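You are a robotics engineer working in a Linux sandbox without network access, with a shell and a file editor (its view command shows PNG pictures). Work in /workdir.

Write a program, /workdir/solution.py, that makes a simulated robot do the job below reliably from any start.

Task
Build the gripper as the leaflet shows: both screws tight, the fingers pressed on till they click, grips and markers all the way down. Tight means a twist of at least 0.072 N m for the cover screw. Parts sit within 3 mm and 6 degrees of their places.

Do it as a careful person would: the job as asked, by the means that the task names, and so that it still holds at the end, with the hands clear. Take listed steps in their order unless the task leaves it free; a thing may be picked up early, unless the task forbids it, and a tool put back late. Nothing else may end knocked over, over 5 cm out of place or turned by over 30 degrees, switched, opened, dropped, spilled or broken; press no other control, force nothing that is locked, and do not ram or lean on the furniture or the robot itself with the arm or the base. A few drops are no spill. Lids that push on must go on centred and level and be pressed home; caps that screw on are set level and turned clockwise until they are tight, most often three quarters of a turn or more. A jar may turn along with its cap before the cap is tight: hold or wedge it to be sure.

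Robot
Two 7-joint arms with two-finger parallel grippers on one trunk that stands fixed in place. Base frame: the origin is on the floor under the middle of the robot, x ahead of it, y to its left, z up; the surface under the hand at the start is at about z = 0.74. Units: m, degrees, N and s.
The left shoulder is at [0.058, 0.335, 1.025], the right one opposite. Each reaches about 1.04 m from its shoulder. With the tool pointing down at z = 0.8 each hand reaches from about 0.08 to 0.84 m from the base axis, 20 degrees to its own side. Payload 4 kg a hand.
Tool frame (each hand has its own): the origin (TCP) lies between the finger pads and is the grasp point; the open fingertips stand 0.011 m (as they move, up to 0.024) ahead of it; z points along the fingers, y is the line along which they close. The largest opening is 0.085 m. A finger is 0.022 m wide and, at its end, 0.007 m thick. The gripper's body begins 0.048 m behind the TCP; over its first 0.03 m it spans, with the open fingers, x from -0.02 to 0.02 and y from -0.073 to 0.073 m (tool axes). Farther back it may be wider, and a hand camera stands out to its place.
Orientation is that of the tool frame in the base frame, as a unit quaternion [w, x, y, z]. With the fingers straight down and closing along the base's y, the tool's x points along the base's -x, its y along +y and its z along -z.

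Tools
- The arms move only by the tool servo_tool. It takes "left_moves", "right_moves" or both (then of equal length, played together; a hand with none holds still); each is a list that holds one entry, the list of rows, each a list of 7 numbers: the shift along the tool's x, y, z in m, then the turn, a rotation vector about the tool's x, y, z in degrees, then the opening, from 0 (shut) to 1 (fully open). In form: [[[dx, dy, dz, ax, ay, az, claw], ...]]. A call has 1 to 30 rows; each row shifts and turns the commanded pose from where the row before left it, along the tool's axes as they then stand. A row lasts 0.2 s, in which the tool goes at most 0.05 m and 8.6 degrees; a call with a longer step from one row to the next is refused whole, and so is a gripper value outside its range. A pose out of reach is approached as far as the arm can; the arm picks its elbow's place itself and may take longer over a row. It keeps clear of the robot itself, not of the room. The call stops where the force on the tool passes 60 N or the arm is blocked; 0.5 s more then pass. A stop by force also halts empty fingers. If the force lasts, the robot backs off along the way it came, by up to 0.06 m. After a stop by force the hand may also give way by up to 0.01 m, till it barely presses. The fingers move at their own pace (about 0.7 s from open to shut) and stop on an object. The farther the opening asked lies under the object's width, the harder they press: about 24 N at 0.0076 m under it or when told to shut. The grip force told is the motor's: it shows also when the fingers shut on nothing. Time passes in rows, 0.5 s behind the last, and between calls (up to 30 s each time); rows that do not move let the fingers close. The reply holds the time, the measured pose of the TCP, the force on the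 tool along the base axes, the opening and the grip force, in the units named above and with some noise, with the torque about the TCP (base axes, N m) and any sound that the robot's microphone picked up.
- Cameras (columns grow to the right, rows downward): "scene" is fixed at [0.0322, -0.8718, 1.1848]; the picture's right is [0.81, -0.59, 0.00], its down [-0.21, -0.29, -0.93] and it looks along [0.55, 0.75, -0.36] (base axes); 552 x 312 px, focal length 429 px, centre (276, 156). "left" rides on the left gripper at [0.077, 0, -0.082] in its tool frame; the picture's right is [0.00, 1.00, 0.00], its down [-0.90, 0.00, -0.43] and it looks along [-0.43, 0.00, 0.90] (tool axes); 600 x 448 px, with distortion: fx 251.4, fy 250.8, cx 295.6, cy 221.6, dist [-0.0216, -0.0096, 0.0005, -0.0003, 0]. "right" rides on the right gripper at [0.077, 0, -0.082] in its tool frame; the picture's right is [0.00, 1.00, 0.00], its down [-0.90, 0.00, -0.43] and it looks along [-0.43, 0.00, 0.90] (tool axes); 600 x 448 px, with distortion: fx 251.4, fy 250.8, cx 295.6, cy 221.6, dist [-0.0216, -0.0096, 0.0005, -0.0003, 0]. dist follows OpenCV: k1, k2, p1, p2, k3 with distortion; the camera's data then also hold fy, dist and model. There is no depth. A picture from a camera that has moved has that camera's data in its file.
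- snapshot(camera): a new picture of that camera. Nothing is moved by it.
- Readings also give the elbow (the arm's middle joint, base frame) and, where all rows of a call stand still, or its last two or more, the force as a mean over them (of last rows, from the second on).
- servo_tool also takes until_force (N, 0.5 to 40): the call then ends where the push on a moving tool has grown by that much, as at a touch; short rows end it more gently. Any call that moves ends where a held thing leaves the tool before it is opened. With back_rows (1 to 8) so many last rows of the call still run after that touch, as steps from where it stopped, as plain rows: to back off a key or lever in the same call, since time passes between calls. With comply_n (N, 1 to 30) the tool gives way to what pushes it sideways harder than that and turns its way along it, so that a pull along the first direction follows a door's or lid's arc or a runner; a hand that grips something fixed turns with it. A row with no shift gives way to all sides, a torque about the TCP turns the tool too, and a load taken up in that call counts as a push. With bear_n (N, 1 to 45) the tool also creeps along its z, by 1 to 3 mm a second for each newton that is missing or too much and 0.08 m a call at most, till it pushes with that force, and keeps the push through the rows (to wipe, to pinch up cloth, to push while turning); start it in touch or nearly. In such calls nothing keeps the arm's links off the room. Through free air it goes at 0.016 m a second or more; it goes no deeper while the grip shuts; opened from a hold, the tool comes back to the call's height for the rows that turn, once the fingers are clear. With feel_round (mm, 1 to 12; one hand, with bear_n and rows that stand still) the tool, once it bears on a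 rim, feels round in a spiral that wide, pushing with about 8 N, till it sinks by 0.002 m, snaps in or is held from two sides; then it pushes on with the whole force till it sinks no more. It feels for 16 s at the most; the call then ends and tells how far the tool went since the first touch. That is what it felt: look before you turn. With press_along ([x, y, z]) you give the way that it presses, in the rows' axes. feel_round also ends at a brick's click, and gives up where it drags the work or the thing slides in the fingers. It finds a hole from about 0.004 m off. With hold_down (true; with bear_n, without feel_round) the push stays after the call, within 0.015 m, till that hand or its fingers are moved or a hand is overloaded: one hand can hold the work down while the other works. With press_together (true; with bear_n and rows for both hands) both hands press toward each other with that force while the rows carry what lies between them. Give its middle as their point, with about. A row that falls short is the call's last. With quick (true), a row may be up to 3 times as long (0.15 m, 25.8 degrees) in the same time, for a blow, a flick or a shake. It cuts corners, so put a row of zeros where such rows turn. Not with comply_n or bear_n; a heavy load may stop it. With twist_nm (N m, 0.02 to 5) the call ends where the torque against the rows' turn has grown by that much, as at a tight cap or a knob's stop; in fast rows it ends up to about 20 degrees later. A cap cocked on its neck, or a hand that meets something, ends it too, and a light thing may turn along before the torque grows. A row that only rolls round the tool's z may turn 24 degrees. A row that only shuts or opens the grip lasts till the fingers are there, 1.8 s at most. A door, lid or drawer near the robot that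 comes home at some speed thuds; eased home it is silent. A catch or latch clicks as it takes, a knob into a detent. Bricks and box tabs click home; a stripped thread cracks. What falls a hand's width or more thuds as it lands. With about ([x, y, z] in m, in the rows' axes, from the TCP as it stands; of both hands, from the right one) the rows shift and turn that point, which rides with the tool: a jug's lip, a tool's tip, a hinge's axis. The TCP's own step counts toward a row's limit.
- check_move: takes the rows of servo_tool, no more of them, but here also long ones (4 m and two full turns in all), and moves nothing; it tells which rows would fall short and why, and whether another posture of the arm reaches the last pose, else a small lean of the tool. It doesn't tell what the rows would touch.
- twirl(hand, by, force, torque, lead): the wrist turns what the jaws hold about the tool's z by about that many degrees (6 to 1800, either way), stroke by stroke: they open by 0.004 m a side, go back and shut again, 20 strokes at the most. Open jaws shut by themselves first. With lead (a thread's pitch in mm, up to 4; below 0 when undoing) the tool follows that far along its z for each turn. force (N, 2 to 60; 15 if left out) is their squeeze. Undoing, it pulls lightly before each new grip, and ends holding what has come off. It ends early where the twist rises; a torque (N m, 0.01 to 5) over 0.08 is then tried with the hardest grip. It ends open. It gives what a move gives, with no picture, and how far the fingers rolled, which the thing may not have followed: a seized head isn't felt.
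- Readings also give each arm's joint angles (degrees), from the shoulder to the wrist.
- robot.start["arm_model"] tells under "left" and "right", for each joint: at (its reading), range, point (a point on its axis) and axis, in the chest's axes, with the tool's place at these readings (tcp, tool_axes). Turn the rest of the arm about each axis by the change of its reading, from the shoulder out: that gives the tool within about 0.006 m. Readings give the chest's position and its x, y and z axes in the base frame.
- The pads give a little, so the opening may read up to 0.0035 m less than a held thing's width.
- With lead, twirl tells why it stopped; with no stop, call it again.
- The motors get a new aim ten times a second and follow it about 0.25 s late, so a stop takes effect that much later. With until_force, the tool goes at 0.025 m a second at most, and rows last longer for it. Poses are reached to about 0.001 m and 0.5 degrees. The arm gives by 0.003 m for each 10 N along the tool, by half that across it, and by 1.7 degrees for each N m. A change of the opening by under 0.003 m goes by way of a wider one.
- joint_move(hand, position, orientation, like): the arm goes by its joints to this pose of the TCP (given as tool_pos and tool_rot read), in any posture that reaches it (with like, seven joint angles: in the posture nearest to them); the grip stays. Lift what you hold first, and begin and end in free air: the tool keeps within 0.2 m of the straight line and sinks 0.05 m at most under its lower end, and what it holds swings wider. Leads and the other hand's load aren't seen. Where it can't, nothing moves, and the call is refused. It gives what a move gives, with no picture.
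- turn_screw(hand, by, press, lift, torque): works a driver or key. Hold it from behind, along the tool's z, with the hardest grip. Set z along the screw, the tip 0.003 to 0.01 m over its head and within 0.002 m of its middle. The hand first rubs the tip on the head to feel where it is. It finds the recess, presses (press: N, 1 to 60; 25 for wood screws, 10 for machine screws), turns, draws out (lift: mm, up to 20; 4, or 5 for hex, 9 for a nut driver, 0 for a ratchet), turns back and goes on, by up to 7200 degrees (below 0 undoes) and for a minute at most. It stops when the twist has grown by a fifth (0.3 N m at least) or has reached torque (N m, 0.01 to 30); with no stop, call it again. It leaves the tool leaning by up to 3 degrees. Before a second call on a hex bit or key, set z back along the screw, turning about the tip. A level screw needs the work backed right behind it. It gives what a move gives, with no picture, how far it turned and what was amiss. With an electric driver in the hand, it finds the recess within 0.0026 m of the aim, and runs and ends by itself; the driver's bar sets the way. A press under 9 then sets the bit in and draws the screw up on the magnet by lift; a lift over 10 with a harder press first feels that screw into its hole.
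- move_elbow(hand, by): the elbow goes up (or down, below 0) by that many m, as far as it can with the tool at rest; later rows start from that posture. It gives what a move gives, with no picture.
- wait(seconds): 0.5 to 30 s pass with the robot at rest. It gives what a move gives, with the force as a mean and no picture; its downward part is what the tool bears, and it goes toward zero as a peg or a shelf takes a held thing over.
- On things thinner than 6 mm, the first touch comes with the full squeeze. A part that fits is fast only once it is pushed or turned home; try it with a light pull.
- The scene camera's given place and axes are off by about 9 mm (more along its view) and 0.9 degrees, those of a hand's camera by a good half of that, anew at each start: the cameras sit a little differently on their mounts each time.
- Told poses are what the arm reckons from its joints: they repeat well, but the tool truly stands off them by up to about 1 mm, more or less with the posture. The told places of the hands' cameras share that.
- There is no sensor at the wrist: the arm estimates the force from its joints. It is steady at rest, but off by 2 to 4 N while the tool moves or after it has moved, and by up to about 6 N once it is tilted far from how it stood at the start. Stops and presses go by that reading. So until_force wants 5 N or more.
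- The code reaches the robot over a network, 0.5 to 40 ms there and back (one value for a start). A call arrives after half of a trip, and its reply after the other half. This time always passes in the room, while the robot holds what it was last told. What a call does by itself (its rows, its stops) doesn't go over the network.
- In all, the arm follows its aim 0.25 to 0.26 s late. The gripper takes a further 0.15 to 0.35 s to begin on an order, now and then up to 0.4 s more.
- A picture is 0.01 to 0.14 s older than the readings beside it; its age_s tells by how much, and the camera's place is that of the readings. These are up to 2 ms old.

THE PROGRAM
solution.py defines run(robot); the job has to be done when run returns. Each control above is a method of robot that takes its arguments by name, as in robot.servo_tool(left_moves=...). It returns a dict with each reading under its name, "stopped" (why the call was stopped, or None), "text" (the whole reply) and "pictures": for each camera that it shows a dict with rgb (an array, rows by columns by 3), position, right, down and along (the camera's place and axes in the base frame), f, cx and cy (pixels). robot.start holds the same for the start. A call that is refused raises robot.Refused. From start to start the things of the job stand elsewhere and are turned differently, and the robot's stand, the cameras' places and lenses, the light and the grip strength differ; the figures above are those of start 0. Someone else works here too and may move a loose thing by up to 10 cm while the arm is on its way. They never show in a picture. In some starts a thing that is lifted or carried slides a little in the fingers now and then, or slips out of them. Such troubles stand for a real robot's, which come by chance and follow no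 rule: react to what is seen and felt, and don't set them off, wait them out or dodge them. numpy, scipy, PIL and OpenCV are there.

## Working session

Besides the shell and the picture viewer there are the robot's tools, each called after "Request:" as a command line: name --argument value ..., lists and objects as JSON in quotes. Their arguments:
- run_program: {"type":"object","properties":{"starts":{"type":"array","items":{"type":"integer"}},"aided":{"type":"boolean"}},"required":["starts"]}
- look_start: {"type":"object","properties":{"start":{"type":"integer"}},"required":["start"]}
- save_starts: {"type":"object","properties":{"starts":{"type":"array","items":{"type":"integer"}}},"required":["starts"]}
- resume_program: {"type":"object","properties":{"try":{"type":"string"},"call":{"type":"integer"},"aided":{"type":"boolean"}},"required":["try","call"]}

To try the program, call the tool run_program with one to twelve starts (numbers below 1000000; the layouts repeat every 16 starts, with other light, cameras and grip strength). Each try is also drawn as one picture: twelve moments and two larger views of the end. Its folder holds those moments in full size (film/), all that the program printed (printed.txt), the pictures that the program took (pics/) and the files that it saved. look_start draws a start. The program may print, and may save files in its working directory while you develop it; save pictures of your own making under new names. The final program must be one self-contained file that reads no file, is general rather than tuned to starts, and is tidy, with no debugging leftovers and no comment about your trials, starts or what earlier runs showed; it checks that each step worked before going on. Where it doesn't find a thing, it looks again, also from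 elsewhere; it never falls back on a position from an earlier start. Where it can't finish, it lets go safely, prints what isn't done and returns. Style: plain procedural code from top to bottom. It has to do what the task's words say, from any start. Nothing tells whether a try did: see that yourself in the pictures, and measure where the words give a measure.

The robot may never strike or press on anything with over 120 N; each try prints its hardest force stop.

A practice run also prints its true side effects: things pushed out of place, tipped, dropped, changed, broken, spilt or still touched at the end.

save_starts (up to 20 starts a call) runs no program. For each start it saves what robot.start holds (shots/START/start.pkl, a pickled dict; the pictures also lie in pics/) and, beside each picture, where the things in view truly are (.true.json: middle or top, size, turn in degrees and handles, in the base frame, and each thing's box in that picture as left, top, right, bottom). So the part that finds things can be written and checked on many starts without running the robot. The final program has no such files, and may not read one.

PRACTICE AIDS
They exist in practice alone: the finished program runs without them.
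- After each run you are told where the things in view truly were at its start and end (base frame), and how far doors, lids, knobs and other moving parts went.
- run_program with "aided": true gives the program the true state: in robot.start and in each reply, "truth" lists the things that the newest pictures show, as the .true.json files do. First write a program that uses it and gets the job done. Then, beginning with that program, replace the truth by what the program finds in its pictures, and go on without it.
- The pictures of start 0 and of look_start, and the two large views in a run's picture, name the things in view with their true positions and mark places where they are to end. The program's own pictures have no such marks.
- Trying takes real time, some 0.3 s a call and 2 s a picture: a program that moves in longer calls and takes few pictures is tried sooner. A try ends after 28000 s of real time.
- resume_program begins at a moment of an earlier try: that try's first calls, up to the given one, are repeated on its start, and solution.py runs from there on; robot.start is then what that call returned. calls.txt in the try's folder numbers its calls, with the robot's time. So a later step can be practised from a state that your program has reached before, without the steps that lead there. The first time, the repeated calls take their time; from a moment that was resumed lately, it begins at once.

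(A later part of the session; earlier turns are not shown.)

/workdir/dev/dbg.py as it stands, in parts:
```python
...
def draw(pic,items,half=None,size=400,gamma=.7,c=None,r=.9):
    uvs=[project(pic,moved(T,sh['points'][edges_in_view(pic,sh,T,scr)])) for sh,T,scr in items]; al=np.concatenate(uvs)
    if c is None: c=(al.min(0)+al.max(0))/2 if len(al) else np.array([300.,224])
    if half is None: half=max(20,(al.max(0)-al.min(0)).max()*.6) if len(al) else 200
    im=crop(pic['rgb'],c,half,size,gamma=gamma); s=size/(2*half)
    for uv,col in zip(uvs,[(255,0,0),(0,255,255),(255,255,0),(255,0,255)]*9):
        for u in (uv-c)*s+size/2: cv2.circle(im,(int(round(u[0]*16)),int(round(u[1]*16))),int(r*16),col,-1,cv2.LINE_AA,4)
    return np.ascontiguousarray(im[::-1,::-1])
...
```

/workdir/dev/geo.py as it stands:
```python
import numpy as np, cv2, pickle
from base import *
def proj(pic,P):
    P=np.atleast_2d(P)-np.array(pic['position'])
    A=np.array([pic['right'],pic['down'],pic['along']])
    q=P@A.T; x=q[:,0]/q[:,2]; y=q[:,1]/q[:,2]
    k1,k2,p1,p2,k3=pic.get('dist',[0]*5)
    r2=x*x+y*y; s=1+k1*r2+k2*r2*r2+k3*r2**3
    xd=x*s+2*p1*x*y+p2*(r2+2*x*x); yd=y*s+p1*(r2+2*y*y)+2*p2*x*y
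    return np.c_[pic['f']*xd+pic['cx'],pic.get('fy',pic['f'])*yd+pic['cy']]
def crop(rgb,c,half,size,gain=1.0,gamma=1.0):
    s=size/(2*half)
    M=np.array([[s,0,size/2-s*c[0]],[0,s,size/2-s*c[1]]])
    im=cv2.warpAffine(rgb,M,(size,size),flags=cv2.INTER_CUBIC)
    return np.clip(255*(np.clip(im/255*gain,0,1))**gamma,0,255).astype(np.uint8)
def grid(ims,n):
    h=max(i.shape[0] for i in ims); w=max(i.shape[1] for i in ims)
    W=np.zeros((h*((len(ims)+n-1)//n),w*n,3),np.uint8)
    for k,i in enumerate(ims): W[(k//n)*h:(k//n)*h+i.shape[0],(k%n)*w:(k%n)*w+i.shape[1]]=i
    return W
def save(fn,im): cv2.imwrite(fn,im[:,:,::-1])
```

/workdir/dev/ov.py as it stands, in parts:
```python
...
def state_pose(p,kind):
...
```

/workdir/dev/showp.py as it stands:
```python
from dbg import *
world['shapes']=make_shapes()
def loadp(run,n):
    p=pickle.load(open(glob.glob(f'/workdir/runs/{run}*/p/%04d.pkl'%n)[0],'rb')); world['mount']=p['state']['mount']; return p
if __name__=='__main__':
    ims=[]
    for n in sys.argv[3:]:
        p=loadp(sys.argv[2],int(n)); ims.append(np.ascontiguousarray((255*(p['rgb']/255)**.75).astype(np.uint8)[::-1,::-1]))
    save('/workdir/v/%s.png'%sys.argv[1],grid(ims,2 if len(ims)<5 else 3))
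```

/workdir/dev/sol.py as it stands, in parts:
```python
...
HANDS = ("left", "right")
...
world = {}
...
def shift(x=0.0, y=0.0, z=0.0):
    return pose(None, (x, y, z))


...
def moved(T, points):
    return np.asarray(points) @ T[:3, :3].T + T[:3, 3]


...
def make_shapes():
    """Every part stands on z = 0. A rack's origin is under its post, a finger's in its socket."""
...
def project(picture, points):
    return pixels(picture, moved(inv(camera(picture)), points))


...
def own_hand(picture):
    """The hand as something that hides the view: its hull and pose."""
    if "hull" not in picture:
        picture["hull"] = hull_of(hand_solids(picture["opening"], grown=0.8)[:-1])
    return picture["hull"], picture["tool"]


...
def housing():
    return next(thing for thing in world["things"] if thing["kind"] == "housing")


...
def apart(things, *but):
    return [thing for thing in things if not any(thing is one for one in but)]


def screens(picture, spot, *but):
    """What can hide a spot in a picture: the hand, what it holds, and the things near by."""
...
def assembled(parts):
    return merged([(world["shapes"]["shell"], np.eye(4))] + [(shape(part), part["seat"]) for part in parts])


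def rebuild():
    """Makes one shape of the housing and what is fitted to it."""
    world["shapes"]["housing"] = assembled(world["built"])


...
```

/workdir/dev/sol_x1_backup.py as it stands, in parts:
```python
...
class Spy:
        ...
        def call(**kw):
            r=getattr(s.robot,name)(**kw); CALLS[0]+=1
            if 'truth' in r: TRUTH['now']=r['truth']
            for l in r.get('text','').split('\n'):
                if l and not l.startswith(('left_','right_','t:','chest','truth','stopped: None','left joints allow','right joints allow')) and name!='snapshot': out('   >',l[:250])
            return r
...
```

```bash
cd /workdir; cat dev/ov.py; cat dev/dbg.py | head -40; ls runs/041_start2/p | tr '\n' ' ' | cut -c1-2000 | sed 's/.pkl//g'
```

```text
# python ov.py OUT RUN kind call... : fit kind freely in logged picture(s) and draw
from showp import *
def state_pose(p,kind):
    st=p['state']; C=camera(p); c=[]
    for k,T in st['things']:
        if k==kind: c.append(T)
    for h,(k,T) in st['held'].items():
        if k==kind and h==p['hand']: return p['tool']@T
    H=[T for k,T in st['things'] if k=='housing']
    for k,T in st['built']:
        if k==kind: c.append(H[0]@T)
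    return min(c,key=lambda T:norm(T[:3,3]-p['tool'][:3,3]))
if __name__=='__main__':
    ims=[]; kind=sys.argv[3]
    for n in sys.argv[4:]:
        p=loadp(sys.argv[2],int(n)); T0=state_pose(p,kind); sh=world['shapes'][kind]
        T,s=fit(sh,T0,[(p,[own_hand(p)])],T0,belief(5,3),(3,2,1.5,1.2,1.2,1.2)); print(n,show6(T0),show6(T),s)
        ims+=[draw(p,[(sh,T,[own_hand(p)])],size=520,r=.8)]
    save('/workdir/v/%s.png'%sys.argv[1],grid(ims,2 if len(ims)<5 else 3))
import sys,pickle,time,json,glob; sys.path.insert(0,'/workdir/dev')
from sol import *
import sol
from geo import crop,grid,save
np.set_printoptions(precision=2,suppress=True,linewidth=170)
NAMES={'gripper housing':'housing','servo':'servo','pinion':'pinion','jaw rack':'rack','slotted cover':'cover','finger grip':'grip','finger marker':'marker','cover screw':'screw','gripper finger':'finger'}
OFFS={'rack':(-28.0,5.85),'finger':(10.7,0)}
def true_pose(t):
    k=NAMES[t['name']]; o=OFFS.get(k,(0,0))
    return shift(t['centre'][0],t['centre'][1],t['foot_top_z'][0])@turn('z',t['yaw'])@shift(o[0]*MM,o[1]*MM)
class Fake:
    def __init__(s,st): s.start=st
def survey_data(s):
    d=pickle.load(open(glob.glob(f'/workdir/runs/0[01][90]_start{s}/survey.pkl')[0],'rb')); setup(Fake(d['start'])); T={}
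    for p in d['pics']:
        p.update(opening=FULL_WIDTH,load=None,tool=told_camera(p)@inv(world['told_mount'][p['hand']]))
        for t in p['truth'] or []: T[(t['name'],tuple(t['centre']))]=t
    for t in d['start']['truth']: T[(t['name'],tuple(t['centre']))]=t
    return d['pics'],list(T.values())
def draw(pic,items,half=None,size=400,gamma=.7,c=None,r=.9):
    uvs=[project(pic,moved(T,sh['points'][edges_in_view(pic,sh,T,scr)])) for sh,T,scr in items]; al=np.concatenate(uvs)
    if c is None: c=(al.min(0)+al.max(0))/2 if len(al) else np.array([300.,224])
    if half is None: half=max(20,(al.max(0)-al.min(0)).max()*.6) if len(al) else 200
    im=crop(pic['rgb'],c,half,size,gamma=gamma); s=size/(2*half)
    for uv,col in zip(uvs,[(255,0,0),(0,255,255),(255,255,0),(255,0,255)]*9):
        for u in (uv-c)*s+size/2: cv2.circle(im,(int(round(u[0]*16)),int(round(u[1]*16))),int(r*16),col,-1,cv2.LINE_AA,4)
    return np.ascontiguousarray(im[::-1,::-1])
def show6(T): return np.r_[T[:3,3]*1e3,Rotation.from_matrix(T[:3,:3]).as_rotvec(degrees=True)]
0003 0005 0007 0009 0011 0013 0017 0019 0021 0023 0025 0027 0030 0033 0043 0051 0054 0060 0063 0075 0077 0082 0084 0088 0091 0101 0104 0115 0117 0121 0124 0134 0137 0148 0150 0152 0155 0165 0168 0179 0181 0184 0187 0197 0200 0211 0213 0215 0218 0228 0231 0242 0245 0256 0258 0260 0263 0273 0276 0287 0290 0302 0304 0307 0309 0313 0315 0330 0332 0336 0338 0353 0355 0359 0361 0439 0447 0449 0453 0455 0516 0525 0528 0533 0536 0548 0550 0554 0557 0567 0570 0580 0583 0596 0598 0603 0605 0611 0614 0620 0623 0629 0632 0645 0647 0652 0654 0660 0663 0673 0676 0682 0685 0698 0700 0705 0707 0713 0716 0724 0727 0738 0741 0753 0756 0769 0771 0775 0780 0782 0784 0786 0789 0791 0793 0795 0798 0800 0803 0805 0807 0809 0811 0814 0817 0819 0821 0823 0825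 0827 0830 0832 0834 0836 0838 0840 0843 0845 0847 0849 0852 0854 0858 0860 0862 0864 0866 0869 0873 0875 0877 0879 0881 0884 0888 0890 0892 0894 0896 0898 0901 0903 0905 0907 0909 0911 0916 0918 0920 0922 0924 0927 0931 0933 0935 0937 0939 0941 0944 0946 0948 0950 0952 0954 
```

```bash
cd /workdir; cat > dev/vb.py <<'E'
# python vb.py OUT RUN kind[:index] half call... : zoom on a built (or held/loose) part as the state had it, edges drawn; plain copy beside
from ov import *
def load_state(run,n):
    p=loadp(run,n); st=p['state']; world['table']=st['table']; world['shapes']=make_shapes(); world['shapes']['shell']=world['shapes']['housing']
    world['things']=[dict(kind=k,pose=T,rest=np.eye(4)) for k,T in st['things']]; world['built']=[dict(kind=k,seat=T,root=i) for i,(k,T) in enumerate(st['built'])]
    world['held']={h:None for h in HANDS}; rebuild(); return p
if __name__=='__main__':
    ims=[]; kind,_,idx=sys.argv[3].partition(':'); half=float(sys.argv[4])
    for n in sys.argv[5:]:
        p=load_state(sys.argv[2],int(n))
        if idx:
            part=[b for b in world['built'] if b['kind']==kind][int(idx)]; T=housing()['pose']@part['seat']
            scr=screens(p,T[:3,3],housing())+[(assembled(apart(world['built'],part))['hull'],housing()['pose'])]
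        else: T=state_pose(p,kind); scr=[own_hand(p)]
        sh=world['shapes'][kind]; c=project(p,moved(T,[0,0,sh['corners'][:,2].max()*.75]))
        ims+=[draw(p,[(sh,T,scr)],half=half,c=c,size=400,r=.8),draw(p,[(sh,shift(9,9,9),scr)],half=half,c=c,size=400)]
    save('/workdir/v/%s.png'%sys.argv[1],grid(ims,4))
E
cd dev; python vb.py a 041_start2 rack:1 50 567 570 583 623;  python vb.py b 041_start4 screw:0 22 267 269 274 276 2>&1 | tail -1; ls ../runs/041_start4/p | tr '\n' ' ' | sed 's/.pkl//g' | cut -c250-480
```

```text
 0222 0224 0229 0232 0242 0245 0256 0259 0267 0269 0274 0276 0280 0286 0289 0297 0300 0311 0314 0326 0328 0331 0333 0335 0337 0340 0342 0344 0346 0349 0351 0355 0357 0359 0362 0364 0366 0370 0372 0374 0376 
```

View /workdir/v/a.png

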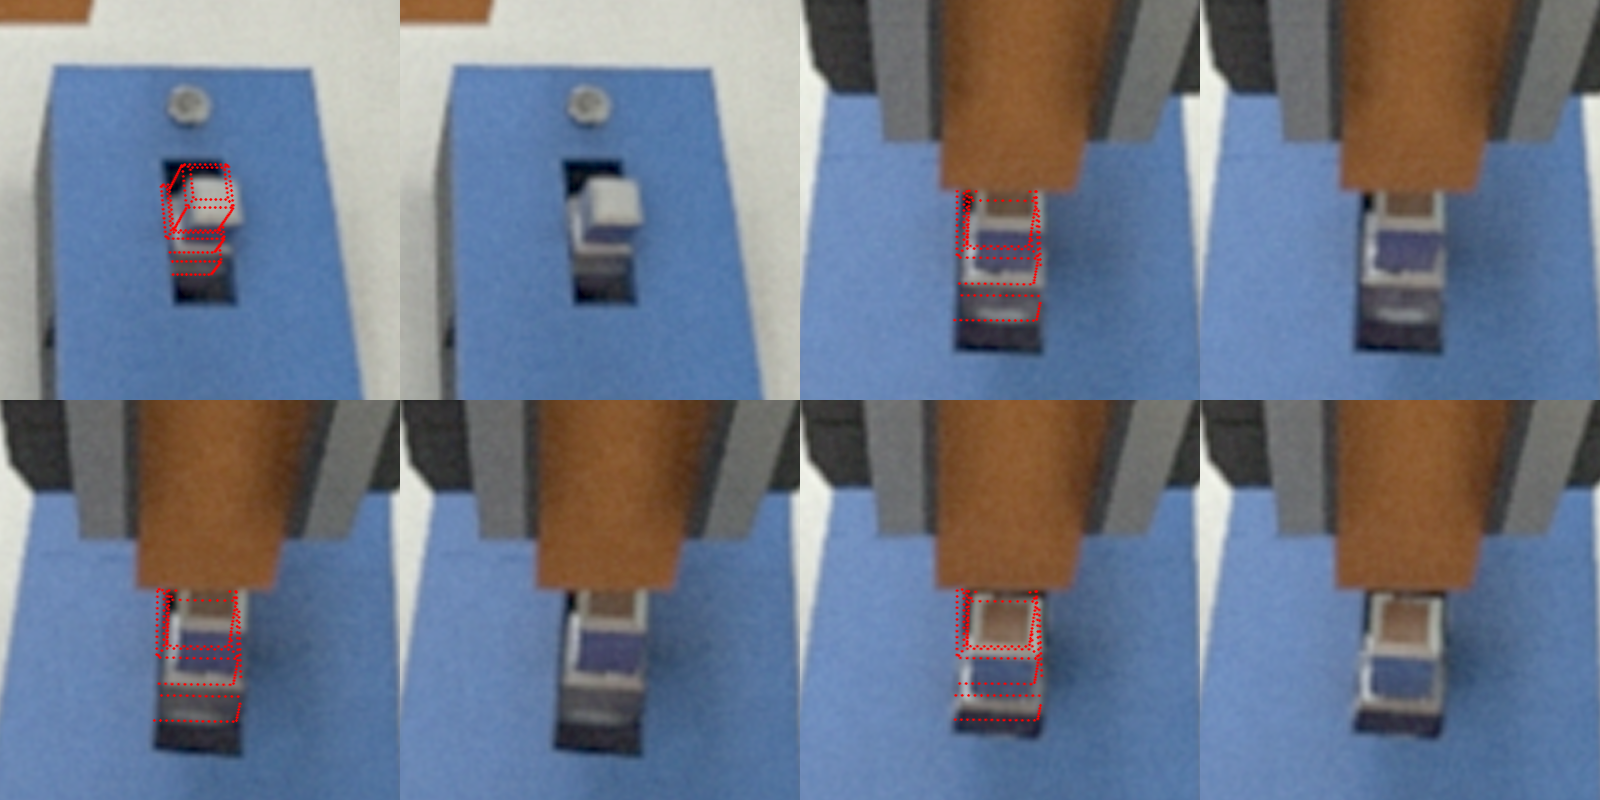

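View /workdir/v/b.png

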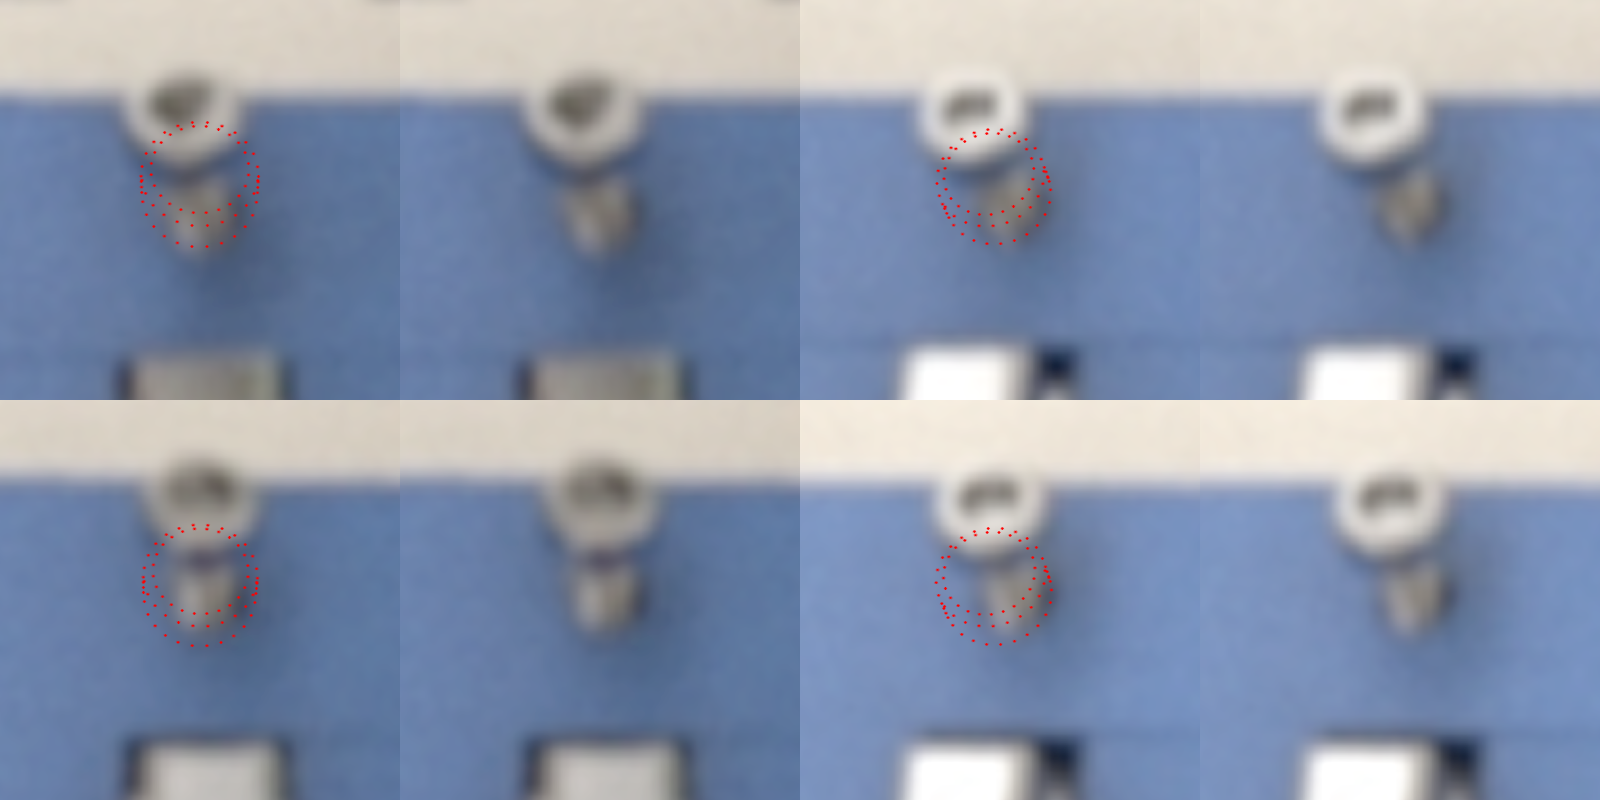

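```bash
cd /workdir; wc -l src/*; nproc; free -g
```

```text
      0 src/__pycache__
     94 src/a_geom.py
    215 src/b_motion.py
    220 src/c_shapes.py
    192 src/d_vision.py
    221 src/e_find.py
    149 src/f_plan.py
    184 src/g_look.py
    381 src/h_work.py
     30 src/z_run.py
   1686 total
2
               total        used        free      shared  buff/cache   available
Mem:               3           0           3           0           0           3
Swap:              0           0           0wc: src/__pycache__: Is a directory
```

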